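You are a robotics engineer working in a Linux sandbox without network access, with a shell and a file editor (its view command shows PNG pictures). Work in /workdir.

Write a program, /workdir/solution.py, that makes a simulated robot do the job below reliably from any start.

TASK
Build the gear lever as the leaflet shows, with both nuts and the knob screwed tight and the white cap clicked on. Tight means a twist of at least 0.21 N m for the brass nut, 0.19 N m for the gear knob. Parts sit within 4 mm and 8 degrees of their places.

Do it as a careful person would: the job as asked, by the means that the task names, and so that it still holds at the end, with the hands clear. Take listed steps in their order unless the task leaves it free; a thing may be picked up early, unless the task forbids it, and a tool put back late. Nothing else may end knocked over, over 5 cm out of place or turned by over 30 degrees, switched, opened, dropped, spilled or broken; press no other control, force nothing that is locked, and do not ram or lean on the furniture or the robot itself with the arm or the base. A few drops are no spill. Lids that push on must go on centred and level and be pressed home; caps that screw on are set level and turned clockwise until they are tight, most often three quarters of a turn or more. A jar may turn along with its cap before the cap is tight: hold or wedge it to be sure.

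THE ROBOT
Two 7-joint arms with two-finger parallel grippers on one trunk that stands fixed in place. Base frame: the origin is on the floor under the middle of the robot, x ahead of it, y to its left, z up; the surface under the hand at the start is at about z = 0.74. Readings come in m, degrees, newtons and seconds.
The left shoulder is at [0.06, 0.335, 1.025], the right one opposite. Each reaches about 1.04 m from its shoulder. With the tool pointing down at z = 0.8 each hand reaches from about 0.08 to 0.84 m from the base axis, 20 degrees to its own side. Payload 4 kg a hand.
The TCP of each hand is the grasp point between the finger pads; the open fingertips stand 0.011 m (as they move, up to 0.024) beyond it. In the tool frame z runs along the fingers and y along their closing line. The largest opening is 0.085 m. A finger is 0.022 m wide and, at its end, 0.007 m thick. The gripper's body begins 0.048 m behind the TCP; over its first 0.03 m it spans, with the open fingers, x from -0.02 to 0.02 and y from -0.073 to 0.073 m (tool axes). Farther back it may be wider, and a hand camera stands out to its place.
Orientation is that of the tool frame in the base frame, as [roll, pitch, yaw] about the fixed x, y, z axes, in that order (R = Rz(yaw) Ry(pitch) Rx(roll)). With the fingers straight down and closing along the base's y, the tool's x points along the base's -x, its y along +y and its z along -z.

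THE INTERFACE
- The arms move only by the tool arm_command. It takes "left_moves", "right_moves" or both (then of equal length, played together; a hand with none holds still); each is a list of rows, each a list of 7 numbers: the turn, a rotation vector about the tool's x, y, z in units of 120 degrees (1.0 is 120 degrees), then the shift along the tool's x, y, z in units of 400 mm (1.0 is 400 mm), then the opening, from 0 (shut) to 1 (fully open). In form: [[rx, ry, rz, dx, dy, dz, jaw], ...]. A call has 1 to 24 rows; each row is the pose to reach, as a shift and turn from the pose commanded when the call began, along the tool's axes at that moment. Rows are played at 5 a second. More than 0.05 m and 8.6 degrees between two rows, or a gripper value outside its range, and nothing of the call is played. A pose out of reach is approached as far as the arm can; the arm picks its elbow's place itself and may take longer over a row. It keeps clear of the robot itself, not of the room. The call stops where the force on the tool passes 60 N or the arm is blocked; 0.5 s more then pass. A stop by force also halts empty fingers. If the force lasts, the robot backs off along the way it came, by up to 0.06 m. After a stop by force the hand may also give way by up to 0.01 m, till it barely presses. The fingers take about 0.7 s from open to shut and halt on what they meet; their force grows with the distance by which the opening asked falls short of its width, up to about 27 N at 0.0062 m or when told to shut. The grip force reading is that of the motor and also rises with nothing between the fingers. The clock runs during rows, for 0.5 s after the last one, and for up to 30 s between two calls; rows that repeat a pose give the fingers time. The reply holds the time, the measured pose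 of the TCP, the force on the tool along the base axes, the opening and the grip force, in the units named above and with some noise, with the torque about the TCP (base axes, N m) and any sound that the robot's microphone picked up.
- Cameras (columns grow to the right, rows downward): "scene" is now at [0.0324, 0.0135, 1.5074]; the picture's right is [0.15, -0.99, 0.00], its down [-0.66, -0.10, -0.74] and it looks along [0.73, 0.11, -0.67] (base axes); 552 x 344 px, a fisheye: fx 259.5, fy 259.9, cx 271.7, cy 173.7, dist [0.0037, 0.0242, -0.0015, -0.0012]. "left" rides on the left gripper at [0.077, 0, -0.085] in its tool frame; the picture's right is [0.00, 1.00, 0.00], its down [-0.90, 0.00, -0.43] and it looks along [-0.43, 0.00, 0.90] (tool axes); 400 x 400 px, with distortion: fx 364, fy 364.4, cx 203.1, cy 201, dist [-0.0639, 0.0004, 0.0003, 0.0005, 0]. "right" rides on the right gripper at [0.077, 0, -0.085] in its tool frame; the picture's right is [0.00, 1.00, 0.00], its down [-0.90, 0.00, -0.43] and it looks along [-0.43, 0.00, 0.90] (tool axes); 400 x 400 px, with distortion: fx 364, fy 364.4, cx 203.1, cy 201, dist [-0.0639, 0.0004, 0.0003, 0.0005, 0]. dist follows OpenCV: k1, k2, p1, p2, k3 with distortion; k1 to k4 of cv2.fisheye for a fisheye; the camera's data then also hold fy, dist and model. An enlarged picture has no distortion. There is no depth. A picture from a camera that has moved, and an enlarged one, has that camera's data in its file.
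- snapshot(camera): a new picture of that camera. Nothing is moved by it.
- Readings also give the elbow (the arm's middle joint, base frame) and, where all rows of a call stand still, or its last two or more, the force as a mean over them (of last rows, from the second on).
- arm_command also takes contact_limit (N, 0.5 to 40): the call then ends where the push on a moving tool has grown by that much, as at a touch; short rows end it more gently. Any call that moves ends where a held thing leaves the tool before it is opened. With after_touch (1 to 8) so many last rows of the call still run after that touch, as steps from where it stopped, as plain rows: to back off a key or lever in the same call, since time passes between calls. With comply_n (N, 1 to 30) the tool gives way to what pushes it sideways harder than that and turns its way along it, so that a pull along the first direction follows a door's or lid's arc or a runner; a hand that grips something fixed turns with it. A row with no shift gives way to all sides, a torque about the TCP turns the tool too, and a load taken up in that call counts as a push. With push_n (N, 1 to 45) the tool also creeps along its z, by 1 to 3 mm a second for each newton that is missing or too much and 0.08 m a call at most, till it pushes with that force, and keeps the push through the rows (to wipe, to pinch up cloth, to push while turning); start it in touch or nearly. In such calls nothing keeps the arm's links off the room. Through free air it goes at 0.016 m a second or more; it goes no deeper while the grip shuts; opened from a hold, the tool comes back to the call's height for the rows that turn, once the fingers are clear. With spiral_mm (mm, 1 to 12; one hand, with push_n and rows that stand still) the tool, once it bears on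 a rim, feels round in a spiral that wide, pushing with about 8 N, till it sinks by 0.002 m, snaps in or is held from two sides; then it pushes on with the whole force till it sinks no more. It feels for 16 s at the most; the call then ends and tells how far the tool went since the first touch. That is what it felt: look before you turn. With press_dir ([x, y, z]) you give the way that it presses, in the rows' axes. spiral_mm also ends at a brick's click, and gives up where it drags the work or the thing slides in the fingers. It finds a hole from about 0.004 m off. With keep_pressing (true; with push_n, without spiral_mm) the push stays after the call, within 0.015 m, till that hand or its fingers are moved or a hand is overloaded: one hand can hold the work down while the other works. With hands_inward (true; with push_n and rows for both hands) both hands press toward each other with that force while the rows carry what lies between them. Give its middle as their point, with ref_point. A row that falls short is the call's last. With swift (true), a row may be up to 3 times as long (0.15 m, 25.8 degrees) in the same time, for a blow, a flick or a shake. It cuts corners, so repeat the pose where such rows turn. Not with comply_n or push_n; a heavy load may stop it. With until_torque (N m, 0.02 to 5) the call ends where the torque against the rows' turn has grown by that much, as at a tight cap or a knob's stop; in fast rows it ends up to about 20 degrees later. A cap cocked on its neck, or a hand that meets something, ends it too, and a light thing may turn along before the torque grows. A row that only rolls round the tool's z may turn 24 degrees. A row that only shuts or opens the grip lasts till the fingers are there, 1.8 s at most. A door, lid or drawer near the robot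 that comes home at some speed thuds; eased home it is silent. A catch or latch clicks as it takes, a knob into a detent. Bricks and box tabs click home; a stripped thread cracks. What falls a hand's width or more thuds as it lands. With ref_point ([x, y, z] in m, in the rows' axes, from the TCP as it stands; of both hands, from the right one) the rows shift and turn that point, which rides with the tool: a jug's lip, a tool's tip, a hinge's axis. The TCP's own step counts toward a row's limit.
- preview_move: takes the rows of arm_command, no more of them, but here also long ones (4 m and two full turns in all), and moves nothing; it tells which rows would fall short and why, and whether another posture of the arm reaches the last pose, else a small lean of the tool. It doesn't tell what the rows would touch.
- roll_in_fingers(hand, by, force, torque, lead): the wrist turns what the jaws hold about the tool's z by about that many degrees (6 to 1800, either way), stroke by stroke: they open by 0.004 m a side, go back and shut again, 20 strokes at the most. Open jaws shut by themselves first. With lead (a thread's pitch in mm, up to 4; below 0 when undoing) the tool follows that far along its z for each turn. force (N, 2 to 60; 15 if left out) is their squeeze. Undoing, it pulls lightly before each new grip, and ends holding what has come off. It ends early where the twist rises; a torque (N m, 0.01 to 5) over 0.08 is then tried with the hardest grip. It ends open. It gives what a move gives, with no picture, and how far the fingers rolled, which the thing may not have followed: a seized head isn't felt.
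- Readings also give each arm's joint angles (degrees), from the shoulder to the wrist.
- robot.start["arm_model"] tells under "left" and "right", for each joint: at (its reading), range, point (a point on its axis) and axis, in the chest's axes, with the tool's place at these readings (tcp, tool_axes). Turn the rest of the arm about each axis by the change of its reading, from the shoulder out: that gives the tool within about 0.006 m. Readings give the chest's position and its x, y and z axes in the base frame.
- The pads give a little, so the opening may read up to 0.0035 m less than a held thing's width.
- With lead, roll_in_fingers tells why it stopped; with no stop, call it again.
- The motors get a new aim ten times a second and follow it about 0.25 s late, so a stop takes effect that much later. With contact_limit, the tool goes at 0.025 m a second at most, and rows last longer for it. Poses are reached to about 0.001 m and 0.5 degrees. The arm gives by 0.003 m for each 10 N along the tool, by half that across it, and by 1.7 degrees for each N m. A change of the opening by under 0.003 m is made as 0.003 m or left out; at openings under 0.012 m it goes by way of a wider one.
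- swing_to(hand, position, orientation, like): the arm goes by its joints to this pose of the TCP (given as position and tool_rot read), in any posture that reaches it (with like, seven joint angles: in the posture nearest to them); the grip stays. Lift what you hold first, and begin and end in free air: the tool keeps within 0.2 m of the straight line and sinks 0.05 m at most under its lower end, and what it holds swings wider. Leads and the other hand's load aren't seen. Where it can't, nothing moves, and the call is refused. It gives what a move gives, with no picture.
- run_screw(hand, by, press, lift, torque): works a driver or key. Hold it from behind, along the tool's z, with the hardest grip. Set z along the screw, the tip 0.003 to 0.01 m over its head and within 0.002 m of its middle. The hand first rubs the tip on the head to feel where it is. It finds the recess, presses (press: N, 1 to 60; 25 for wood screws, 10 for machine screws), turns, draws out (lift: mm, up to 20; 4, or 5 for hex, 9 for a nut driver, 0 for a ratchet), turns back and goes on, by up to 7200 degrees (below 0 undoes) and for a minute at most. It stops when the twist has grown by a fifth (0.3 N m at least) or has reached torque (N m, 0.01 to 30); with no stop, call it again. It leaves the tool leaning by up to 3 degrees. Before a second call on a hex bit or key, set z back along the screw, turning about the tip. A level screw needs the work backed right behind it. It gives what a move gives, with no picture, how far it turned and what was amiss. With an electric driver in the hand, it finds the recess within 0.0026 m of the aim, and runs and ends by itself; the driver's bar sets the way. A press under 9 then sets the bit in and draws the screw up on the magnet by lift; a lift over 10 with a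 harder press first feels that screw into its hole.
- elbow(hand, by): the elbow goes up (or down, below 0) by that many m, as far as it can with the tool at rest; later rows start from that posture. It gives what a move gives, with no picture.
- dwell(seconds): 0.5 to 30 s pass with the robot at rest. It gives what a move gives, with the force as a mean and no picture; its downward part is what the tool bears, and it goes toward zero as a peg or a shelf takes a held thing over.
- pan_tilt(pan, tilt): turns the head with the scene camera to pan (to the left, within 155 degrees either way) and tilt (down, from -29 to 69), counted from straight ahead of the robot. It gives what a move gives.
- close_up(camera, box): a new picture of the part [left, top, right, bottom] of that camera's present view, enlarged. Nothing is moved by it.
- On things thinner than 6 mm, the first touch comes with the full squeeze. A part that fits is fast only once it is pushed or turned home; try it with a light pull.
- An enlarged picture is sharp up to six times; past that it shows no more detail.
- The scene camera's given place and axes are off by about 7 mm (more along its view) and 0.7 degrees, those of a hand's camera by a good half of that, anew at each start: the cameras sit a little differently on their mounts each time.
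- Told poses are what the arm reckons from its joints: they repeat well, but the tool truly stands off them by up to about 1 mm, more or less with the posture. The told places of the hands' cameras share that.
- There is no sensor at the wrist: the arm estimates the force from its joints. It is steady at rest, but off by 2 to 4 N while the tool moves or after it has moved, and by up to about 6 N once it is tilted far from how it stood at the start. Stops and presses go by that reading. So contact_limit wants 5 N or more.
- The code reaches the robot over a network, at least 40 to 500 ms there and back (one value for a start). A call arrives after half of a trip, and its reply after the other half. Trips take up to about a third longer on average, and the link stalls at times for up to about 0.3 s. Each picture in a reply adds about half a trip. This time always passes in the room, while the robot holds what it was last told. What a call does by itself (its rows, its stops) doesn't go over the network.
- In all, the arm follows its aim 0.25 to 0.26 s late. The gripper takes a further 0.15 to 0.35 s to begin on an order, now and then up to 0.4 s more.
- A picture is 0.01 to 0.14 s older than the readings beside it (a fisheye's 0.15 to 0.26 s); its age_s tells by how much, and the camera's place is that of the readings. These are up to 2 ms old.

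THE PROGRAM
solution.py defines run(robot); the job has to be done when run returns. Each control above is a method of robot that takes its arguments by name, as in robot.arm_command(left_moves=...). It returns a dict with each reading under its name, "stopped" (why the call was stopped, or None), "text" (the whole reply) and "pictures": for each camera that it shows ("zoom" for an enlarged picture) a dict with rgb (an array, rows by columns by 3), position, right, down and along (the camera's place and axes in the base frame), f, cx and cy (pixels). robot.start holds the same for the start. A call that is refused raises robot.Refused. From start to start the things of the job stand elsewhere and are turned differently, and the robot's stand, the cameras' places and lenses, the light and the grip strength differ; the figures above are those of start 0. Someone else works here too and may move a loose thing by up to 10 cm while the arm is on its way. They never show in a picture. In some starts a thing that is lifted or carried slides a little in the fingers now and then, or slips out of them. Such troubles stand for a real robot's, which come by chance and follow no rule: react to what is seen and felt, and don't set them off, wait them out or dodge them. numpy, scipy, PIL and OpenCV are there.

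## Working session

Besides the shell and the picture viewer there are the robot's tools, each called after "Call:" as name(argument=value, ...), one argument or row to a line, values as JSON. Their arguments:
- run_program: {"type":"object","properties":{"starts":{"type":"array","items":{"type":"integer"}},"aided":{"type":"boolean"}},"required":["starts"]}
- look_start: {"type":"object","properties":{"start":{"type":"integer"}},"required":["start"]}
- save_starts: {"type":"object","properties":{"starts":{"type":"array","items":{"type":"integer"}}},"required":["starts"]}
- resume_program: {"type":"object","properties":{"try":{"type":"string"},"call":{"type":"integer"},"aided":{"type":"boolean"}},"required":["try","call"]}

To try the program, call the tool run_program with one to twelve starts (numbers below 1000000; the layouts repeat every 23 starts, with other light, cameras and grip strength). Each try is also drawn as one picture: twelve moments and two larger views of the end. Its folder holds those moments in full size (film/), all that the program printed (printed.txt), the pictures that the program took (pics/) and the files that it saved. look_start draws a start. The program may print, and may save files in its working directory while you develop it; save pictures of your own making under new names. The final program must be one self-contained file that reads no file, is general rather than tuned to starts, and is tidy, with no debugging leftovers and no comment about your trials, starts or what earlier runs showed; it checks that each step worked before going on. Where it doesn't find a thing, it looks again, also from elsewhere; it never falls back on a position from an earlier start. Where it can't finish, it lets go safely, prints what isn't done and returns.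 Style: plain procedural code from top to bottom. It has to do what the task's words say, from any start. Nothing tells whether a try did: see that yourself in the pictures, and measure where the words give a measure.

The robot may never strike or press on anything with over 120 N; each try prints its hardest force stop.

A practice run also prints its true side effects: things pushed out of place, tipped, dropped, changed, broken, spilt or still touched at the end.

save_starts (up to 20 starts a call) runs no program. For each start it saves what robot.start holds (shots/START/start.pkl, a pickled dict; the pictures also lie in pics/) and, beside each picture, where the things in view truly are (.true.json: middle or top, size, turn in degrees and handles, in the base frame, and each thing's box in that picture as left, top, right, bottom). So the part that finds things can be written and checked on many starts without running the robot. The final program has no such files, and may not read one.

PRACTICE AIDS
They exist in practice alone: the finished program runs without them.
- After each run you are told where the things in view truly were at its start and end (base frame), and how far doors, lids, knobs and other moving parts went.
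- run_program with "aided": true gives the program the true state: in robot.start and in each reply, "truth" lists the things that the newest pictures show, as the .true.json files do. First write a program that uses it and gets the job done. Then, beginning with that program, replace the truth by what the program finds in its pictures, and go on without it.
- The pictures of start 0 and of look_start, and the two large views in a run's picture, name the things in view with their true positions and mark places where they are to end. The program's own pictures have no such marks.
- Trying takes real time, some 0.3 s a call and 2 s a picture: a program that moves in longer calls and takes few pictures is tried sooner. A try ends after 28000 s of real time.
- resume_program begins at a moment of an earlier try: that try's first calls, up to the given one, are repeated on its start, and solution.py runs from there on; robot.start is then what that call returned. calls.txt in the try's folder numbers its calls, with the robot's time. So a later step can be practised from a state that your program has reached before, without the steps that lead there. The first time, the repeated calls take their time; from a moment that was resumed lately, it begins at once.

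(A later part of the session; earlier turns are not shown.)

```bash
cd /workdir && cat src/i_job.py
```

```text
# ---------------------------------------------------------------- knowing where things are

def get_bearings():
    """Finds the housing with each hand and calibrates its camera on it; then finds all other things."""
    views = []
    glide('right', shift(0, max(0.0, right_wall() + 0.24 - tool('right')[1, 3]), 0) @ tool('right'))
    for hand in SIDE:
        own = survey(hand, 0.06 * (S['troubles'] % 3))
        S['gains'][hand] = colour_gains(own)
        find_fixtures(['housing'], own)
        if 'housing' not in S['fixtures']:
            raise RuntimeError('the housing is not to be seen')
        calibrate(hand)
        views += own
    take_stock(views, [step.name for step in STEPS])


def take_stock(views, wanted):
    """Finds the large things that are not known yet, and the wanted parts."""
    find_fixtures(['housing', 'board', 'board', 'tray', 'leaflet', 'shirts'], views)
    for name, pose in S['fixtures'].items():
        explain(views, name, pose, 0.0015 if 'board' in name else 0.004)
    S['parts'] = find_parts(wanted, free_spots((0.26, -0.7), (0.95, 0.65)), views)


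def still_loose():
    names = [step.name for step in STEPS if step not in S['built']]
    for name, _ in S['held'].values():
        names.remove(name)
    return names


def search(nearer, spare=()):
    """Looks over the whole table anew. spare: parts of which more candidates are wanted than there are."""
    views = [view for hand in SIDE for view in survey(hand, nearer)]
    before = S['fixtures']
    S['fixtures'] = {name: pose for name, pose in before.items() if fit(SHAPES[name][:1], pose, views, (2, 2, 0.1, 0.01, 0.01, 1))[1] > 0.3}
    take_stock(views, still_loose() + list(spare))
    S['fixtures'] = before | S['fixtures']
    if S['fixtures']['housing'][:3, 0] @ before['housing'][:3, 0] < 0:
        S['fixtures']['housing'] = S['fixtures']['housing'] @ turn('z', 180)


def locate(name):
    """A loose part of this kind with its pose from close by. If none is where it was, the table is searched again."""
    for searched in (False, True):
        for part in [part for part in S['parts'] if part[0] == name]:
            score, pose = close_look(part)
            S['parts'] = [other for other in S['parts'] if other is not part]
            if score > max(0.2, 0.33 - 0.025 * S['troubles']):
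                twins = [other for other in S['parts'] if other[0] == name and sunk(*other, [(name, pose)]) < 0.05]
                S['parts'] = [(name, pose)] + twins[:still_loose().count(name) - 1] + [
                    other for other in S['parts'] if other[0] != name and sunk(*other, [(name, pose)]) < 0.15]
                return S['parts'][0]
        if not searched:
            search((0.0, 0.2, 0.06)[S['troubles'] % 3], [name] * (1 + S['troubles'] // 2))
    raise RuntimeError(f'the {name} is not to be found')


def note_built(step, foot):
    """Counts a part with the housing from now on, at this height; with None, no longer."""
    S['built'] = {other: z for other, z in (S['built'] | {step: foot}).items() if z is not None}
    SHAPES['housing'] = SHAPES['bare housing'] + [solid | {'at': solid['at'] + [other.x, 0, z]} for other, z in S['built'].items() for solid in SHAPES[other.name]]


def surroundings(step, foot):
    """The solids of the housing and of the other parts in it, in the frame of a step's part."""
    solids = [(solid, 0.0, 0.0) for solid in SHAPES['bare housing']]
    solids += [(solid, other.x, z) for other, z in S['built'].items() if other != step for solid in SHAPES[other.name]]
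    return [solid | {'at': solid['at'] + [x - step.x, 0, z - foot]} for solid, x, z in solids]


def find_housing(hand):
    """Measures the housing's pose with the camera of the hand that is to work on it."""
    pose = S['fixtures']['housing']
    view = look(hand, carried(pose, UP * 0.05), 0.2)
    pose, score = fit(SHAPES['housing'], pose, [view], (5, 5, 0.01, 0.01, 0.01, 3), 4.0)
    if score < 0.3:
        search(0.0)
        raise RuntimeError('the housing was not where it had been')
    S['fixtures']['housing'] = pose


def aim(hand, step):
    """The pose for a part just put on, in line with the top of its guide; the lever has some play."""
    find_housing(hand)
    place = place_of(step, step.put_on)
    if step.x or step.name == 'plate' or step.clear < 0.1:
        return place
    guide = next(other for other in STEPS if other.name == ('knob' if step.name == 'cap' else 'lever'))
    pose, top = place_of(guide, guide.seated), 2 * middle_of(guide.name)
    view = look(hand, carried(pose, top - UP * 0.01), 0.06)
    pose, _ = fit(body(guide.name), pose, [view], (0.01, 0.01, 0.01, 2, 2, 0.01), 2.5, pivot=UP * (0.045 - guide.seated), others=surroundings(guide, guide.seated))
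    return placed(place, np.r_[carried(pose, top)[:2], place[2, 3]])


def shows(step, foot, views):
    """Whether these views show a part at this height in its place."""
    place, others = place_of(step, foot), surroundings(step, foot)
    pose, score = fit(body(step.name), place, views, (2, 2, 2, 2, 2, 1), 2.0, pivot=middle_of(step.name), others=others)
    return score > max(0.3, 0.39 - 0.015 * S['troubles']) and np.linalg.norm(centre(step.name, pose) - centre(step.name, place)) < 0.004


def in_place(step, feet):
    """Whether a part sits at one of these heights in its place, to a look from several sides."""
    target = centre(step.name, place_of(step, feet[0]))
    hand = nearer_hand(target)
    sights = [sight_from(toward_shoulder(hand, target) + side, slant) for slant in (50, 30) for side in (-50, 0, 50, -90, 90)]
    S['opening'][hand] = FULL_OPENING
    views = look_round(hand, target, 0.19, open_first(sights, target[None] + UP * 0.03), 3)
    pose, score = fit(SHAPES['housing'], S['fixtures']['housing'], views, (5, 5, 0.01, 0.01, 0.01, 3), 4.0)
    if score > 0.3:
        S['fixtures']['housing'] = pose
    return any(shows(step, foot, views) for foot in feet)


def check(hand, step, foot):
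    """Makes sure by sight that a part sits in its place."""
    note_built(step, foot)
    if not shows(step, foot, part_views(hand, step.name, place_of(step, foot))) and not in_place(step, [foot]):
        note_built(step, None)
        S['astray'] = True
        raise RuntimeError(f'the {step.name} does not show in its place')


# ---------------------------------------------------------------- putting parts in

def seating(hand, step):
    """The cost of putting a held part in as it is gripped, and the best turn for that round its axis."""
    grip, heights = inverse(S['held'][hand][1]), relief()
    costs = turn_costs(hand, step, step.put_on, grip, SWEEPS.get(step.name, 0), (padded(heights, 1), padded(heights, 8)))
    costs += np.abs(postures(hand, place_of(step, step.clear) @ TURNS @ grip)[1][:, 6] - joints(hand)[6]) / 200 + 100 * (slant_of(grip) > 40)
    if step.name == 'plate':
        costs[np.arange(len(TURNS)) % 12 > 0] = np.inf
    return costs.min(), TURNS[costs.argmin()]


def downward(hand):
    """Straight down in the tool's axes."""
    return (-tool(hand)[2, :3]).tolist()


def round_axis(pose, axis_point, degrees):
    """A pose turned clockwise round the vertical through a point."""
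    return shift(axis_point) @ turn('z', -degrees) @ shift(-axis_point) @ pose


def turn_held(hand, degrees, **options):
    """Turns a held part clockwise round its own axis."""
    start = tool(hand)
    foot = (start @ S['held'][hand][1])[:3, 3]
    return play(hand, [round_axis(start, foot, degrees * (i + 1) / np.ceil(degrees / 8)) for i in range(int(np.ceil(degrees / 8)))], **options)


def sight_tang(hand):
    """The held lever's pose, spin included, as the other hand's camera sees it against the housing."""
    housing, pose = S['fixtures']['housing'], tool(hand) @ S['held'][hand][1]
    target, helper = pose[:3, 3] + UP * 0.005, OTHER[hand]
    across = heading(housing) + 90 + 180 * (abs((heading(housing) - toward_shoulder(helper, target) + 270) % 360 - 180) > 90)
    sides = sorted((-55, 0, 55, -110, 110), key=lambda side: abs((across + side - toward_shoulder(helper, target) + 180) % 360 - 180))
    views = look_round(helper, target, 0.11, [sight_from(across + side, slant) for slant in (58, 45) for side in sides], 2)
    seen, _ = fit(SHAPES['housing'], housing, views, (5, 5, 5, 0.1, 0.1, 0.3), 3.0, pivot=UP * 0.045)
    pose, _ = fit(body('lever'), seen @ inverse(housing) @ pose, views, (3, 3, 4, 1, 1, 0.01), 3.0, pivot=UP * 0.04)
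    fits = [fit(SHAPES['lever'][1:], pose @ turn('z', spin), views, (0.5, 0.5, 1, 0.1, 0.1, 10), 0.8, others=body('lever')) for spin in range(0, 180, 15)]
    pose, score = fit(SHAPES['lever'], max(fits, key=lambda found: found[1])[0], views, (1, 1, 1, 0.5, 0.5, 3), 0.5, pivot=UP * 0.04, finest=0.2)
    if score < 0.3:
        raise RuntimeError('the tang does not show over its slot')
    return housing @ inverse(seen) @ pose


def line_up(hand, step):
    """Turns and shifts the held lever till its tang stands over the slot; gives the tool's pose for having it seated."""
    for _ in range(4):
        pose = sight_tang(hand)
        S['held'][hand] = 'lever', inverse(tool(hand)) @ pose
        spin = (heading(pose) - heading(S['fixtures']['housing']) + 12) % 180 - 12
        goal = shift(place_of(step, step.seated)[:3, 3] - pose[:3, 3]) @ round_axis(tool(hand), pose[:3, 3], spin)
        above = placed(goal, np.r_[goal[:2, 3], tool(hand)[2, 3]])
        if spin > 12:
            turn_held(hand, spin)
        settle(hand, above)
        if abs(spin) < 12:
            return goal
    raise RuntimeError('the tang does not come into line with its slot')


def peck(hand, goal):
    """Tries the lever's tang at spots and spins close by, lifting it in between so that it stays straight in the fingers."""
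    start, foot = tool(hand), (tool(hand) @ S['held'][hand][1])[:3, 3]
    for aside, spin in ((0.4, 0), (-0.4, 0), (0, 3), (0, -3), (0.8, 0), (-0.8, 0), (0.4, 3), (-0.4, -3), (0.4, -3), (-0.4, 3), (1.2, 0), (-1.2, 0)):
        over = shift(S['fixtures']['housing'][:3, 1] * aside / 1000 + UP * 0.005) @ round_axis(start, foot, spin)
        rise(hand, over[2, 3] - tool(hand)[2, 3])
        settle(hand, over)
        if feel(hand, shift(0, 0, goal[2, 3] - over[2, 3]) @ over) < 0.008:
            break


def lower(hand, step, goal):
    """Lowers a held part till the tool is as low as the goal; where it catches, it is felt into its opening."""
    for first in (True, False):
        short = feel(hand, shift(0, 0, goal[2, 3] - tool(hand)[2, 3]) @ tool(hand))
        if short < 0.0035 or not holds(hand, step.name):
            return True
        if first and step.name == 'lever':
            peck(hand, goal)
        elif first:
            command(hand, [row(hand)] * 2, push_n=10, spiral_mm=4, press_dir=downward(hand))
    return False


def put_in(hand, step, spin):
    """Carries a held part over its place, lines it up, lowers it, lets go and looks at it."""
    name, heights = step.name, relief()
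    station = lookout(place_of(step, step.clear) @ spin @ inverse(S['held'][hand][1]))
    station = shift(0, 0, max(0.0, intrusion(padded(heights, 10), [station], hand_points(hand))[0])) @ station
    travel(hand, within_reach(hand, station))
    measure_grip(hand)
    goal = aim(hand, step) @ spin @ inverse(S['held'][hand][1])
    above = shift(0, 0, step.clear - step.put_on) @ goal
    glide(hand, within_reach(hand, placed(above, np.r_[above[:2, 3], max(tool(hand)[2, 3], above[2, 3])])), 0.02)
    settle(hand, above)
    if name == 'lever':
        goal = line_up(hand, step)
    lowest = np.clip(intrusion(padded(relief(), 3), [goal], open_points(name, 0.005))[0], -0.001, step.slide)
    if not lower(hand, step, shift(0, 0, lowest) @ goal):
        rise(hand, above[2, 3] - tool(hand)[2, 3])
        raise RuntimeError(f'the {name} does not go in')
    if name in ('nut', 'knob'):
        turn_held(hand, SWEEPS[name])
    let_go(hand)
    rise(hand, max(0.03, above[2, 3] - tool(hand)[2, 3] + 0.015))
    check(hand, step, step.put_on)


def fit_part(step):
    """Fetches a step's part, grips it anew or passes it on till a hand can put it in, and puts it in."""
    if S['astray'] and not S['held']:
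        if step.slide and S['troubles'] % 2:
            push_down(step)
        if in_place(step, np.unique(np.linspace(step.seated, step.put_on, 3))):
            return note_built(step, step.put_on)
    for _ in range(8):
        if not S['held']:
            part = locate(step.name)
            S['astray'] = False
            pick_up(part, step)
        hand, = S['held']
        if measure_grip(hand) < 0.2:
            set_down(hand, tool(hand) @ S['held'][hand][1])
            continue
        cost, spin = seating(hand, step)
        other_way = detour(step.name, inverse(S['held'][hand][1]))
        if cost < min(other_way + 6, 100):
            return put_in(hand, step, spin)
        if other_way < HAND_OVER:
            set_down(hand)
        else:
            hand_over(hand, step)
    raise RuntimeError(f'no grip on the {step.name} serves to put it in')


# ---------------------------------------------------------------- screwing and pressing

def go_to_work(step, choices, opening, foot):
    """Brings the handier hand over a part's place, clear of the part with its foot this high.

    choices: (cost, grip, sweep). Gives the hand, the sweep, and the tool's pose for the part seated."""
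    heights = relief()
    rooms = padded(heights, 3), padded(heights, 8)
    offers = [(cost + turn_cost, hand, spin @ grip, sweep) for cost, grip, sweep in choices for hand in SIDE
              for spin, turn_cost in zip(TURNS, turn_costs(hand, step, step.seated, grip, sweep, rooms))]
    cost, hand, grip, sweep = min(offers, key=lambda offer: offer[0])
    if cost > 100:
        raise RuntimeError(f'no hand reaches the {step.name}')
    S['opening'][hand] = opening
    height = foot + 2 * middle_of(step.name)[2] + 0.012 - carried(grip, UP * fingertip(opening))[2]
    travel(hand, within_reach(hand, shift(0, 0, 0.015) @ place_of(step, height) @ grip))
    find_housing(hand)
    settle(hand, place_of(step, height) @ grip)
    return hand, sweep, place_of(step, step.seated) @ grip


def fingertips_on(step, opening):
    """Choices for go_to_work that set the fingertips on a part's top."""
    top = shift(2 * middle_of(step.name))
    return [(0.0, top @ tool_down(0, slant) @ shift(0, 0, -fingertip(opening) - 0.011 * np.tan(np.radians(abs(slant)))), 0) for slant in (0, -12, 12, -20, 20)]


def push_down(step):
    """Runs the fingertips down both sides of a part's guide, and works the part down if it is caught on the way."""
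    opening = {'plate': 0.02, 'spacer': 0.012}.get(step.name, 0.015)
    hand, _, goal = go_to_work(step, fingertips_on(step, opening), opening, step.clear - 0.005)
    start = tool(hand)
    goal = shift(0, 0, max(0.002, intrusion(padded(relief(), 1), [goal], gripper_points(opening))[0])) @ goal
    if feel(hand, goal, 8) > 0.002:
        command(hand, [row(hand)] * 2, push_n=8, spiral_mm=2, press_dir=downward(hand))
        feel(hand, placed(goal, np.r_[tool(hand)[:2, 3], min(goal[2, 3], tool(hand)[2, 3])]), 8)
    glide(hand, start, 0.02)
    jaws(hand, 0.06)


def stroke(hand, start, axis_point, sweep):
    """Rows that turn the tool from a pose clockwise round a vertical axis, or back."""
    upright = lean(-start[:3, 2]) < 2
    turns = np.linspace(0, sweep, int(abs(sweep)) // (24 if upright else 8) + 2)[1:]
    return [row(hand, turn('z', degrees) if upright else inverse(start) @ round_axis(start, axis_point, degrees)) for degrees in turns]


def wring(hand, name, start, axis_point, sweep, **options):
    """One stroke on a screwed part: grips, turns, opens and turns back. Gives whether the turn was stopped with the part in the fingers."""
    stopped = command(hand, [row(hand, opening=SQUEEZE[name])] + stroke(hand, start, axis_point, sweep), **options)
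    stopped = bool(stopped) and holds(hand, name)
    jaws(hand, BANDS[name][2] + 0.009)
    gone = (45 - heading(tool(hand) @ inverse(start))) % 360 - 45
    command(hand, stroke(hand, tool(hand), axis_point, -gone))
    if np.linalg.norm((tool(hand) - start)[:3, 3]) > 0.0012 or np.linalg.norm(turn_vector(inverse(start) @ tool(hand))) > 4:
        settle(hand, start)
    return stopped


def tighten(step):
    """Runs a part down its thread, and goes on till the twist says twice running that it is tight.

    The wrist springs back from a stop by torque, so the last strokes are plain ones, on which the fingers slip."""
    choices = [(cost + 270 / sweep, grip, sweep) for cost, grip in grips(step.name) if slant_of(grip) < 35
               for sweep in (45, 60, 90, 120, 180)[:5 if slant_of(grip) < 2 else 3]]
    hand, sweep, start = go_to_work(step, choices, BANDS[step.name][2] + 0.009, step.put_on)
    if feel(hand, start) > 0.003:
        rise(hand, 0.04)
        raise RuntimeError(f'the fingers do not get round the {step.name}')
    work, stops = (hand, step.name, start, place_of(step, 0)[:3, 3], sweep), 0
    for _ in range(THREAD // sweep):
        wring(*work)
    for _ in range(1080 // sweep):
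        stops = stops + 1 if wring(*work, until_torque=TIGHT[step.name]) else 0
        if stops == 2:
            break
    for _ in range(max(4, 450 // sweep)):
        wring(*work)
    rise(hand, 0.05)
    check(hand, step, step.seated)
    if stops < 2:
        raise RuntimeError(f'the {step.name} does not get tight')


def click(step):
    """Presses the cap home with the shut fingertips till it is heard to snap, or bears the hardest push."""
    hand, _, goal = go_to_work(step, fingertips_on(step, 0.0), 0.0, step.put_on + 0.006)
    feel(hand, shift(0, 0, -0.003) @ goal)
    for force in (32, 42):
        if 'snap' in call('arm_command', **{hand + '_moves': [row(hand)] * 8}, push_n=force, press_dir=downward(hand))['text']:
            break
    rise(hand, 0.05)
    jaws(hand, 0.06)
    check(hand, step, step.seated)


# ---------------------------------------------------------------- the job

def persist(action, *arguments):
    """Does something, and begins it anew where it goes wrong."""
    S.update(failed=[], astray=False)
    for attempt in range(10):
        S['troubles'] = attempt
        try:
            return action(*arguments)
        except RuntimeError as trouble:
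            print(f'Trouble: {trouble}.')
        for hand, (name, _) in list(S['held'].items()):
            jaws(hand, 0.0)
            if not holds(hand, name):
                let_go(hand)
                S['astray'] = True
    raise LookupError('it went wrong again and again')


def build_in(step):
    if step not in S['built']:
        fit_part(step)
    if step.name in TIGHT:
        tighten(step)
    if step.name == 'cap':
        click(step)


def begin(robot):
    S.clear()
    SHAPES.update(make_shapes())
    SHAPES['bare housing'] = SHAPES['housing']
    S.update(robot=robot, now=robot.start, fixtures={}, parts=[], built={}, held={}, gains={},
             opening={hand: FULL_OPENING for hand in SIDE}, mount={hand: np.zeros(6) for hand in SIDE})


def clear_hands():
    for hand in SIDE:
        with suppress(RuntimeError):
            if hand in S['held']:
                set_down(hand, tool(hand) @ S['held'][hand][1])
        with suppress(RuntimeError):
            park(hand)


def run(robot):
    begin(robot)
    steps = list(STEPS)
    try:
        persist(get_bearings)
        while steps:
            persist(build_in, steps[0])
            steps.pop(0)
        print('The gear lever is built.')
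    except LookupError as reason:
        print(f'Given up, as {reason}. Not done: ' + ', '.join(step.name for step in steps) + '.')
    clear_hands()
```

```bash
cd /workdir && cat src/z_dev.py build.py lg.sh /tmp/ed.py; cat /tmp/st.py; cat /tmp/lf.py; cat /tmp/st2.py; ls runs | tail -20; df -h /workdir | tail -1
```

```text
import pickle,time,sys,os,inspect,traceback
cv2.setNumThreads(1)
NAMES={'lever housing':'housing','gear lever':'lever','cream ball seat':'cream seat','blue ball seat':'blue seat','rubber cushion':'cushion','cover plate':'plate','cover spacer':'spacer','lever boot':'boot','reverse collar':'collar','collar spring':'spring','brass nut':'nut','gear knob':'knob','gate cap':'cap'}
DV={'calls':0,'truth':[],'pic':0,'log':None,'cpu':time.process_time()}
def log(*a):
    if DV['log'] is None: DV['log']=open('log.txt','a')
    print('%4d %4.0f'%(DV['calls'],S['now']['time_s']),*a,file=DV['log'],flush=True)
_print=print
def print(*a,**k):
    _print(*a,**k)
    if 'file' not in k: log('PRINT',*a)
def mm(v,d=1): return '['+' '.join('%.*f'%(d,x) for x in np.ravel(v)*1000)+']'
def true_of(name,point):
    c=[t for t in DV['truth'] if NAMES.get(t['name'])==name]
    return min(c,key=lambda t:np.linalg.norm(np.array(t['centre'])-point)) if c else None
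def vs_truth(name,pose,frame=np.eye(4)):
    c=centre(name,pose); t=true_of(name,c)
    return 'err%s tilt %.1f/%s'%(mm((c-t['centre'])@frame[:3,:3]),lean(pose[:3,2]),t['tilt']) if t else 'tilt %.1f'%lean(pose[:3,2])
def bare(vs): return [{k:v[k] for k in ('hand','rgb','f','centre','told','grippers','distance')} for v in vs]
def wrap(name,after=None,before=None):
    f=globals()[name]
    def g(*a,**k):
        if before: before(*a,**k)
        r=f(*a,**k)
        if after: after(r,*a,**k)
        return r
    globals()[name]=g
def spied(r,control,**a):
    DV['calls']+=1
    if S['now']['time_s']>DV['cfg'].get('cap',2600): raise KeyboardInterrupt
    if 'truth' in r and r.get('pictures'): DV['truth']=r['truth']
    heard=[l for l in r['text'].split('\n') if any(w in l.lower() for w in ('sound','heard','click','thud','crack','spiral','felt','sank'))]
    if 'until_torque' in a and not heard: return
    if r.get('stopped') or heard or control in('elbow','swing_to') or 'push_n' in a:
        hand='left' if 'left_moves' in a else 'right' if 'right_moves' in a else a.get('hand') or a.get('camera')
        log('   ',control,hand,{k:v for k,v in a.items() if k in('push_n','spiral_mm','contact_limit')},(r.get('stopped') or '')[:200],heard,mm(tool(hand)[:3,3]),r.get(hand+'_contact_force'))
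wrap('call',spied)
def fitted(r,solids,pose,views,*a,**k):
    who=inspect.stack()[2].function
    if who=='<genexpr>': who=inspect.stack()[3].function
    if who not in('measure_grip','take','find_housing','aim','shows','in_place','sight_tang') or (solids[0] is SHAPES['lever'][1]): return
    if who=='measure_grip' and inspect.stack()[2].frame.f_locals.get('i',0)>1 and r[1]<inspect.stack()[2].frame.f_locals['score']+0.03: return
    if not views: return log('  no views',who)
    name=next((n for n in SHAPES if SHAPES[n][0] is solids[0]),'?'); frame=tool(views[0]['hand']); top=UP*0.152 if who=='aim' and name=='lever' else middle_of(name)*(name!='housing')
    extra=vs_truth(name,r[0],frame) if name!='housing' else ''
    if name=='housing':
        t=true_of(name,r[0][:3,3]); extra='err%s yaw %.1f/%s'%(mm(r[0][:2,3]-t['centre'][:2]),heading(r[0]),t['yaw']) if t else ''
    DV['pic']+=1
    log('  fit%d'%DV['pic'],who,name,'%.2f'%r[1],'moved',mm((carried(r[0],top)-carried(pose,top))@frame[:3,:3]),(turn_vector(r[0]@inverse(pose))@frame[:3,:3]).round(1),extra)
    os.makedirs('fits',exist_ok=True)
    pickle.dump(dict(who=who,name=name,pose=pose,found=r,views=[dict(v,rgb=cv2.imencode('.png',v['rgb'])[1]) for v in bare(views)],tool=frame,mount=S['mount'],gains=S['gains'],built={tuple(k):v for k,v in S['built'].items()},housing=S['fixtures']['housing'],truth=DV['truth']),open('fits/%03d.pkl'%DV['pic'],'wb'))
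wrap('fit',fitted)
def refound(r,part,views):
    DV['pic']+=1; os.makedirs('fits',exist_ok=True)
    log('  fit%d'%DV['pic'],'refind',part[0],'%.2f'%r[0],len(views),'views at',mm(centre(part[0],r[1]),0),'moved',mm(centre(part[0],r[1])-centre(*part),0),vs_truth(part[0],r[1]))
    pickle.dump(dict(who='refind',name=part[0],pose=part[1],found=r[::-1],views=[dict(v,rgb=cv2.imencode('.png',v['rgb'])[1]) for v in bare(views)],mount=S['mount'],gains=S['gains'],fixtures=S['fixtures'],built={tuple(k):v for k,v in S['built'].items()},truth=DV['truth']),open('fits/%03d.pkl'%DV['pic'],'wb'))
wrap('refind',refound)
def stocked(r,views,wanted):
    log('stock',list(S['fixtures']),[(n,mm(centre(n,p),0)) for n,p in S['parts']],'missing',[n for n in set(wanted) if wanted.count(n)>[m for m,_ in S['parts']].count(n)],'cpu %.0f'%time.process_time())
    pickle.dump(dict(views=[dict(v,rgb=cv2.imencode('.png',v['rgb'])[1]) for v in bare(views)],wanted=wanted,mount=S['mount'],gains=S['gains'],fixtures=S['fixtures'],parts=S['parts'],built={tuple(k):v for k,v in S['built'].items()}),open('stock%d.pkl'%DV['calls'],'wb'))
wrap('take_stock',stocked)
wrap('calibrate',lambda r,h:log('calibrated',h,mm(S['mount'][h]),mm(S['fixtures']['housing'][:2,3])))
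wrap('take',lambda r,h,n,p,g,c,w:log('  took',n,'w %.1f'%(width(h)*1000),S['now'][h+'_gripper_force'],S['now'][h+'_contact_force']),lambda h,n,p,g,c,w:log(' take',h,n,'slant %.0f lean %.0f tip %.1f clearance %.0f'%(slant_of(g),lean(-(p@g)[:3,2]),carried(g,UP*fingertip(BANDS[n][2]))[2]*1000,c*1000)))
wrap('feel',lambda r,h,g,*a:log('  feel short %.1f'%(r*1000),'dz %.1f'%((tool(h)-g)[2,3]*1000)))
def tanged(r,h):
    p=inverse(S['fixtures']['housing'])@r; t=true_of('lever',r[:3,3]); th=true_of('housing',r[:3,3])
    log('  tang at',mm(p[:3,3]),'spin %.1f'%heading(p),'axis',(p[:2,2]*57.3).round(1),'true spin',(t['yaw']-th['yaw']) if t and th else '')
wrap('sight_tang',tanged)
wrap('seating',lambda r,h,s:log(' seating',h,'%.1f'%r[0]))
for n in('set_down','hand_over','tighten','click','search','peck','push_down'): wrap(n,None,lambda *a,n=n:log(' '+n))
wrap('lower',lambda r,h,s,g:log('  lowered',r,'foot',mm(carried(inverse(S['fixtures']['housing']),(tool(h)@S['held'][h][1])[:3,3])-[s.x,0,s.put_on]),S['now'][h+'_contact_force']))
def jawed(h,o):
    if inspect.stack()[2].function=='wring': DV['last']=(S['now']['stopped'],S['now'][h+'_torque'][2],tool(h),width(h),S['now'][h+'_contact_force'])
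wrap('jaws',None,jawed)
def wrung(r,h,n,start,ax,sweep,**o):
    st,tz,T,w,f=DV['last']; gone=(45-heading(T@inverse(start)))%360-45
    DV.setdefault('tws',[]).append('%s%s%.0f/%.2f'%('?' if o else '','*' if st else '',gone,tz-S['now'][h+'_torque'][2])+(' F%s'%f if np.abs(f).max()>7 else '')+(' w%.1f'%(w*1000) if abs(w-BANDS[n][2])>0.002 else ''))
    if st and 'torque grew' not in st: log('  stop:',st,'w',w,f)
wrap('wring',wrung)
def twists(*a):
    if DV.get('tws'): log('  twists',' '.join(DV.pop('tws')))
wrap('note_built',None,twists)
wrap('tighten',None,lambda s:DV.update(stops=0,strokes=0,inexp=False))
_arrive=arrive
def arrive(hand,poses):
    j=joints(hand)
    try: _arrive(hand,poses)
    except RuntimeError as e:
        m=inverse(poses[-1])@tool(hand); log('  ARRIVE',str(e)[:60],[f.function for f in inspect.stack()[1:6] if f.function!='g'],'miss',mm(m[:3,3],0),turn_vector(m).round(),'from',j,'to',joints(hand),'goal',mm(poses[-1][:3,3],0),poses[-1][:3,2].round(2),postures(hand,poses[-1:])); raise
wrap('go_to_work',lambda r,s,c,o,f:log('  work',r[0],'sweep',r[1],'lean %.0f'%lean(-r[2][:3,2]),joints(r[0])))
KEEP=('fixtures','parts','held','gains','opening','mount')
def dump(action,step=None):
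    if step is None: return
    log('STEP',STEPS.index(step),step.name,'cpu %.0f'%time.process_time())
    pickle.dump({k:S[k] for k in KEEP}|{'built':{STEPS.index(k):v for k,v in S['built'].items()},'step':STEPS.index(step),'calls':DV['calls']},open('state%d.pkl'%STEPS.index(step),'wb'))
    if STEPS.index(step)>DV['cfg'].get('last',99): raise KeyboardInterrupt
wrap('persist',None,dump)
_run=run
_persist=persist
def persist(action,*a):
    if a and STEPS.index(a[0]) not in DV['my'].get('steps',range(14)): return
    return _persist(action,*a)
def run(robot):
    try:
        cfg=DV['cfg']=CFG; DV['my']=cfg.get(int(os.getcwd().split('_start')[1].split('/')[0]),{})
        if robot.start['time_s']>1:
            import glob
            f=min(glob.glob(cfg['resume']),key=lambda f:f.split('_start')[1].split('/')[0]!=os.getcwd().split('_start')[1])
            begin(robot); D=pickle.load(open(f,'rb')); S.update({k:D[k] for k in KEEP}); DV['calls']=D['calls']
            for i,z in D['built'].items(): note_built(STEPS[i],z)
            for step in STEPS[D['step']:]: persist(build_in,step)
            clear_hands()
        else: _run(robot)
    except KeyboardInterrupt: pass
    except Exception: log(traceback.format_exc()); _print(traceback.format_exc()[-300:])
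    import resource
    log('END cpu %.0f'%time.process_time(),'MB',resource.getrusage(0).ru_maxrss//1000)
import glob,sys
def text(): return ''.join(open(f).read() for f in sorted(glob.glob('/workdir/src/[a-y]_*.py')))
def load():
    open('/workdir/main.py','w').write(text())
if __name__=='__main__':
    load()
    tail=open('/workdir/src/'+sys.argv[1]).read() +'CFG='+open('/workdir/dev.cfg').read() if len(sys.argv)>1 else ''
    open('/workdir/solution.py','w').write(text()+tail)
#!/bin/bash
# lg.sh RUN STEP : the log of one step
sed -n "/STEP $2 /,/STEP $(($2+1)) /p" runs/$1/log.txt | grep -v " elbow " | awk '!(/measure_grip/ && last==$1) {print} {last=/measure_grip/?$1:-1}' | cut -c1-${4:-190} | head -${3:-60}
def sub(f,a,b):
    s=open('/workdir/src/'+f).read(); assert s.count(a)==1,(f,a[:60],s.count(a)); open('/workdir/src/'+f,'w').write(s.replace(a,b))
def swap(f,start,end,new):
    s=open('/workdir/src/'+f).read(); i=s.index(start); j=s.index(end,i) if end else len(s); open('/workdir/src/'+f,'w').write(s[:i]+new+s[j:])
import sys; sys.path.insert(0,'/workdir')
from dbg import *
def load_stock(f):
    D=pickle.load(open(f,'rb'))
    for v in D['views']: v['rgb']=cv2.imdecode(v['rgb'],1)
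    S.update(mount=D['mount'],gains=D['gains'],built={},fixtures=D['fixtures']); SHAPES.setdefault('bare housing',SHAPES['housing']); SHAPES['housing']=SHAPES['bare housing']
    for k,z in D['built'].items(): note_built(next(s for s in STEPS if s[:2]==k[:2]),z)
    for name, pose in S['fixtures'].items(): explain(D['views'], name, pose, 0.0015 if 'board' in name else 0.004)
    return D
if __name__=='__main__':
    true=load_fit('023_start8',90)['found'][0]
    I=[]
    for f in sorted(glob.glob('runs/023_start8/stock*.pkl')):
        D=load_stock(f); V=D['views']
        sc,p=judged('spacer',true,V); print(f,'true judged %.2f'%sc,'colour %.2f'%colour_match('spacer',p,V),'sunk %.2f'%sunk('spacer',p,S['fixtures'].items()),[(n,(centre(n,p)*1000).round(),round(judged(n,p,V)[0],2)) for n,p in D['parts'] if n=='spacer'])
        for v in V[:3]:
            c=crop(v,centre('spacer',true),0.12,260); m=crop(dict(v,rgb=np.dstack([explained(v)]*3)),centre('spacer',true),0.12,260)['rgb']>0
            im=c['rgb'][:,:,::-1].copy(); im[...,2][m[...,0]]//=2; I.append(im)
    tile(I,5,260)
import sys; sys.path.insert(0,'/workdir')
exec(open('/tmp/st.py').read().split("if __name__")[0])
for run in sorted(glob.glob('runs/02[3-9]*')):
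    o=[]
    for f in sorted(glob.glob(run+'/stock*.pkl'),key=lambda f:int(f.split('stock')[1][:-4]))[:3]:
        F=pickle.load(open(f,'rb'))['fixtures']
        o.append(' '.join('%s %s'%(n[0],(F[n][:2,3]*1000).round().astype(int)) if n in F else n[0]+' -' for n in ('leaflet','tray','shirts')))
    print(run[5:],int(run.split('start')[1])%23,' | '.join(o))
import sys; sys.path.insert(0,'/workdir')
exec(open('/tmp/st.py').read().split("if __name__")[0])
import json
def truth(k):
    T={}
    for f in glob.glob(f'shots/{k}/pics/*.true.json'):
        d=json.load(open(f)); d=d if isinstance(d,list) else d.get('things',d)
        for t in d: T[t['name'],tuple(t['centre'])]=t
    return list(T.values())
for run in sys.argv[1:]:
    f=min(glob.glob(f'runs/{run}/stock*.pkl'),key=lambda f:int(f.split('stock')[1][:-4])); k=int(run.split('start')[1])
    D=load_stock(f); V=D['views']; T=truth(k); t0=time.process_time()
    P=find_parts(D['wanted'],free_spots((0.26,-0.7),(0.95,0.65)),V)
    def bad(P):
        o=[]
        for n,p in P:
            d=[np.linalg.norm(centre(n,p)-t['centre'])*1000 for t in T if NAMES.get(t['name'])==n]
            if d and min(d)>9: o.append('%s %.0f'%(n,min(d)))
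        return len(P),o
    print(run,'old',bad(D['parts']),'new',bad(P),'%.0fs'%(time.process_time()-t0),flush=True)
023_start4
023_start5
023_start7
023_start8
024_start0
024_start10
024_start11
024_start2
024_start3
024_start4
024_start5
024_start8
025_start24
025_start25
025_start26
025_start29
025_start30
025_start31
025_start32
025_start33
/dev/vda        252G  5.8G   76G   8% /
```

```bash
cd /workdir && ls runs/025_start30 | head -40; cat runs/025_start30/printed.txt | head; grep -n "twists\|took nut\|took knob" runs/025_start30/log.txt | cut -c1-700
```

```text
calls.txt
film
film.png
fits
log.txt
pics
printed.txt
solution.py
state0.pkl
state1.pkl
state10.pkl
state11.pkl
state12.pkl
state13.pkl
state2.pkl
state3.pkl
state4.pkl
state5.pkl
state6.pkl
state7.pkl
state8.pkl
state9.pkl
stock68.pkl
Trouble: the cream seat is no longer where it was.
Trouble: the lever is no longer where it was.
The gear lever is built.
186: 377  672   took nut w 28.1 20.8 [0.6, 0.0, 0.5]
203: 530  923   twists 90/0.14 90/0.03 90/0.00 90/0.06 90/0.10 90/0.06 90/0.03 90/-0.04 90/0.04 90/0.09 90/-0.06 90/0.03 90/-0.11 90/0.01 90/0.07 90/-0.01 90/0.07 90/0.10 90/0.08 90/-0.03 90/-0.04 90/-0.03 90/0.07 90/0.15 ?*24/-0.15 ?90/-0.08 ?90/0.31 ?*14/-0.01 ?90/0.13 ?*18/-0.14 ?90/0.25 ?*17/-0.17 ?*33/-0.12 90/0.08 90/0.07 90/-0.02 90/0.30 90/-0.08
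212: 547  946   took nut w 28.1 20.8 [0.2, -1.3, 2.7]
228: 691 1168   twists 90/0.12 90/-0.16 90/0.02 90/-0.09 90/0.02 90/0.00 90/-0.10 90/-0.08 90/0.17 90/0.20 90/0.07 90/0.11 90/0.08 90/0.10 90/-0.03 90/-0.08 90/0.07 90/0.10 90/0.04 90/0.01 90/0.19 90/-0.02 90/-0.03 90/-0.02 ?*40/-0.19 ?*16/-0.10 90/0.07 90/0.16 90/-0.06 90/0.22 90/0.11
293: 803 1352   took knob w 42.5 21.4 [0.2, 1.3, 0.4]
312: 883 1524   twists 180/-0.14 180/0.11 180/-0.07 180/-0.08 180/0.02 180/-0.07 180/0.07 180/0.14 180/0.05 180/-0.11 180/0.12 180/0.12 ?*9/-0.28 ?*11/-0.07 180/0.20 *106/0.19 180/0.07 180/0.19
```

```bash
cd /workdir && for d in runs/02[3-5]*; do echo -n "$d: "; grep -h "took " $d/log.txt | awk '{for(i=1;i<=NF;i++) if($i=="w") printf "%s:%s ", $(i-1), $(i+2)}' | cut -c1-200; echo; done; cat src/z_exp.py; sed -n 1,60p runs/025_start30/calls.txt | cut -c1-200 | head -5
```

```text
runs/023_start1: seat:28.9 lever:28.9 lever:28.7 seat:29.2 cushion:28.4 spacer:28.8 spacer:28.7 plate:28.7 plate:28.5 plate:29.6 nut:29.0 nut:29.3 boot:28.5 collar:28.7 spring:28.9 spring:28.9 spring:28.8 spring:28.6 

runs/023_start10: seat:39.8 lever:39.6 lever:40.0 

runs/023_start11: seat:33.4 lever:33.7 lever:34.1 seat:33.8 cushion:33.4 spacer:34.2 spacer:34.2 plate:34.6 plate:33.8 nut:33.7 nut:33.7 boot:30.0 

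runs/023_start2: seat:31.3 lever:31.7 lever:32.1 seat:31.4 cushion:32.0 spacer:32.2 spacer:31.6 plate:32.0 nut:31.6 nut:31.8 nut:31.8 nut:31.6 nut:32.0 nut:31.6 nut:31.9 nut:32.2 nut:32.1 nut:31.7 nut:32.2 nut:31.8 nu

runs/023_start4: seat:28.0 lever:27.1 lever:28.5 lever:28.5 lever:27.7 seat:27.5 cushion:27.7 spacer:27.4 spacer:27.8 spacer:27.7 spacer:27.6 spacer:28.1 plate:27.7 plate:28.0 nut:27.4 nut:28.1 boot:24.9 collar:28.0 s

runs/023_start5: seat:35.9 lever:35.9 seat:35.4 cushion:35.4 spacer:35.9 spacer:35.7 plate:35.7 nut:35.7 nut:35.7 boot:35.3 collar:35.4 spring:36.0 knob:35.6 

runs/023_start7: seat:30.8 lever:30.3 lever:30.7 seat:30.9 cushion:30.2 spacer:30.6 spacer:31.3 plate:30.8 nut:30.7 nut:31.4 boot:30.6 

runs/023_start8: seat:32.6 lever:33.0 lever:32.5 lever:32.8 seat:32.6 cushion:32.4 spacer:33.2 

runs/024_start0: seat:27.0 lever:27.4 lever:26.7 spacer:26.8 spacer:27.1 spacer:26.8 plate:26.7 boot:25.9 collar:26.8 spring:26.5 knob:26.3 knob:27.0 cap:26.8 cap:26.7 

runs/024_start10: seat:39.5 lever:40.2 lever:40.0 knob:39.9 knob:40.0 cap:39.8 

runs/024_start11: seat:34.0 lever:33.7 lever:33.6 spacer:33.6 spacer:33.7 plate:33.2 boot:33.5 collar:33.8 spring:33.8 knob:33.7 knob:33.4 

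runs/024_start2: seat:31.4 lever:31.7 lever:31.7 nut:31.9 nut:32.1 

runs/024_start3: nut:22.7 nut:22.7 nut:22.7 nut:22.9 

runs/024_start4: nut:27.3 nut:28.1 

runs/024_start5: seat:35.6 lever:36.0 knob:36.0 cap:35.9 cap:35.5 

runs/024_start8: spacer:32.9 spacer:32.8 spacer:32.7 nut:32.9 nut:32.8 

runs/025_start24: seat:39.4 lever:40.3 lever:39.4 seat:39.4 cushion:40.2 spacer:39.3 

runs/025_start25: seat:42.0 lever:42.9 lever:42.6 seat:42.4 cushion:42.7 spacer:42.3 spacer:43.3 plate:42.6 plate:42.7 nut:42.8 nut:42.6 nut:43.0 nut:42.9 boot:36.6 boot:37.7 collar:42.8 spring:42.5 knob:42.8 

runs/025_start26: seat:40.3 seat:41.0 lever:41.2 seat:41.2 cushion:41.0 spacer:41.1 spacer:40.8 spacer:40.1 plate:40.8 

runs/025_start29: seat:28.8 lever:28.7 lever:28.7 seat:29.0 cushion:28.4 spacer:28.2 spacer:28.9 plate:29.4 nut:28.7 nut:28.6 boot:28.3 collar:29.0 spring:28.7 knob:28.6 cap:28.8 

runs/025_start30: seat:20.8 lever:20.8 lever:20.7 seat:21.0 cushion:21.0 spacer:20.6 spacer:20.7 plate:21.3 nut:20.8 nut:20.8 boot:20.4 collar:20.7 spring:20.3 knob:21.4 cap:20.9 

runs/025_start31: seat:31.9 lever:31.4 lever:31.5 lever:31.4 seat:31.8 seat:31.4 cushion:31.5 spacer:32.0 spacer:31.4 spacer:31.9 plate:31.8 nut:31.5 nut:31.8 boot:30.8 collar:32.4 spring:31.6 knob:31.5 cap:32.0 cap:32

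runs/025_start32: seat:43.0 lever:43.1 lever:42.9 seat:42.5 cushion:42.6 spacer:42.6 spacer:42.9 spacer:42.9 spacer:42.7 plate:43.2 nut:42.5 nut:42.8 boot:41.4 collar:43.0 spring:43.0 knob:42.6 cap:42.0 

runs/025_start33: seat:29.2 lever:28.3 lever:28.7 seat:28.4 cushion:29.1 spacer:28.9 spacer:29.2 plate:29.4 nut:28.9 nut:28.5 boot:28.3 collar:28.9 spring:29.1 knob:28.8 knob:28.5 cap:28.8 



import pickle
def run(robot):
    begin(robot); L=[]
    def rec(tag): L.append((tag,tool('left'),joints('left'),np.array(S['now']['left_elbow']),S['now']['time_s']))
    rec('start')
    def go(goal,roll=None):
        s=tool('left'); P=line(s,goal,roll=roll)
        for i in range(0,len(P),3):
            st=command('left',[row('left',inverse(s)@p) for p in P[i:i+3]]); s=P[i:i+3][-1]; rec('move')
            if st or np.linalg.norm((tool('left')-s)[:3,3])>0.004: print(len(L),st,(tool('left')-s)[:3,3].round(3),joints('left'),S['now']['text'][:200])
            if st: return
        pickle.dump((L,robot.start['arm_model']),open('exp.pkl','wb'))
    def still():
        for i in range(1): command('left',[row('left')]*8); rec('still')
    play('right',line(tool('right'),shift(0.42,-0.4,1.02)@tool_down(180)))
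    still()
    go(shift(0.5,0.25,1.0)@tool_down(0),roll=-180); still()
    go(shift(0.65,0.0,0.95)@tool_down(0)); still()
    go(shift(0.55,0.35,0.9)@tool_down(60)); still()
    go(shift(0.55,0.3,0.95)@tool_down(90,35)); still()
    go(shift(0.55,0.3,0.95)@tool_down(90,-35)); still()
    go(shift(0.55,0.2,0.95)@tool_down(0,30)); still()
    go(shift(0.44,0.02,0.95)@tool_down(-80,80)); still()
    call('elbow',hand='left',by=0.3); rec('elbow'); still()
    go(shift(0.44,0.14,0.95)@tool_down(-80,80)); still()
    go(shift(0.42,0.46,1.02)@tool_down(20)); still()
    call('elbow',hand='left',by=-0.08); rec('elbow'); still()
    go(shift(0.65,0.0,0.95)@tool_down(0)); still()
    call('elbow',hand='left',by=0.3); rec('elbow'); still()
    go(shift(0.55,0.35,0.9)@tool_down(60)); still()
    pickle.dump((L,robot.start['arm_model']),open('exp.pkl','wb'))
1 1.1 s arm_command
2 3.3 s elbow
3 7.8 s arm_command
4 10.8 s arm_command
5 15.2 s arm_command
```

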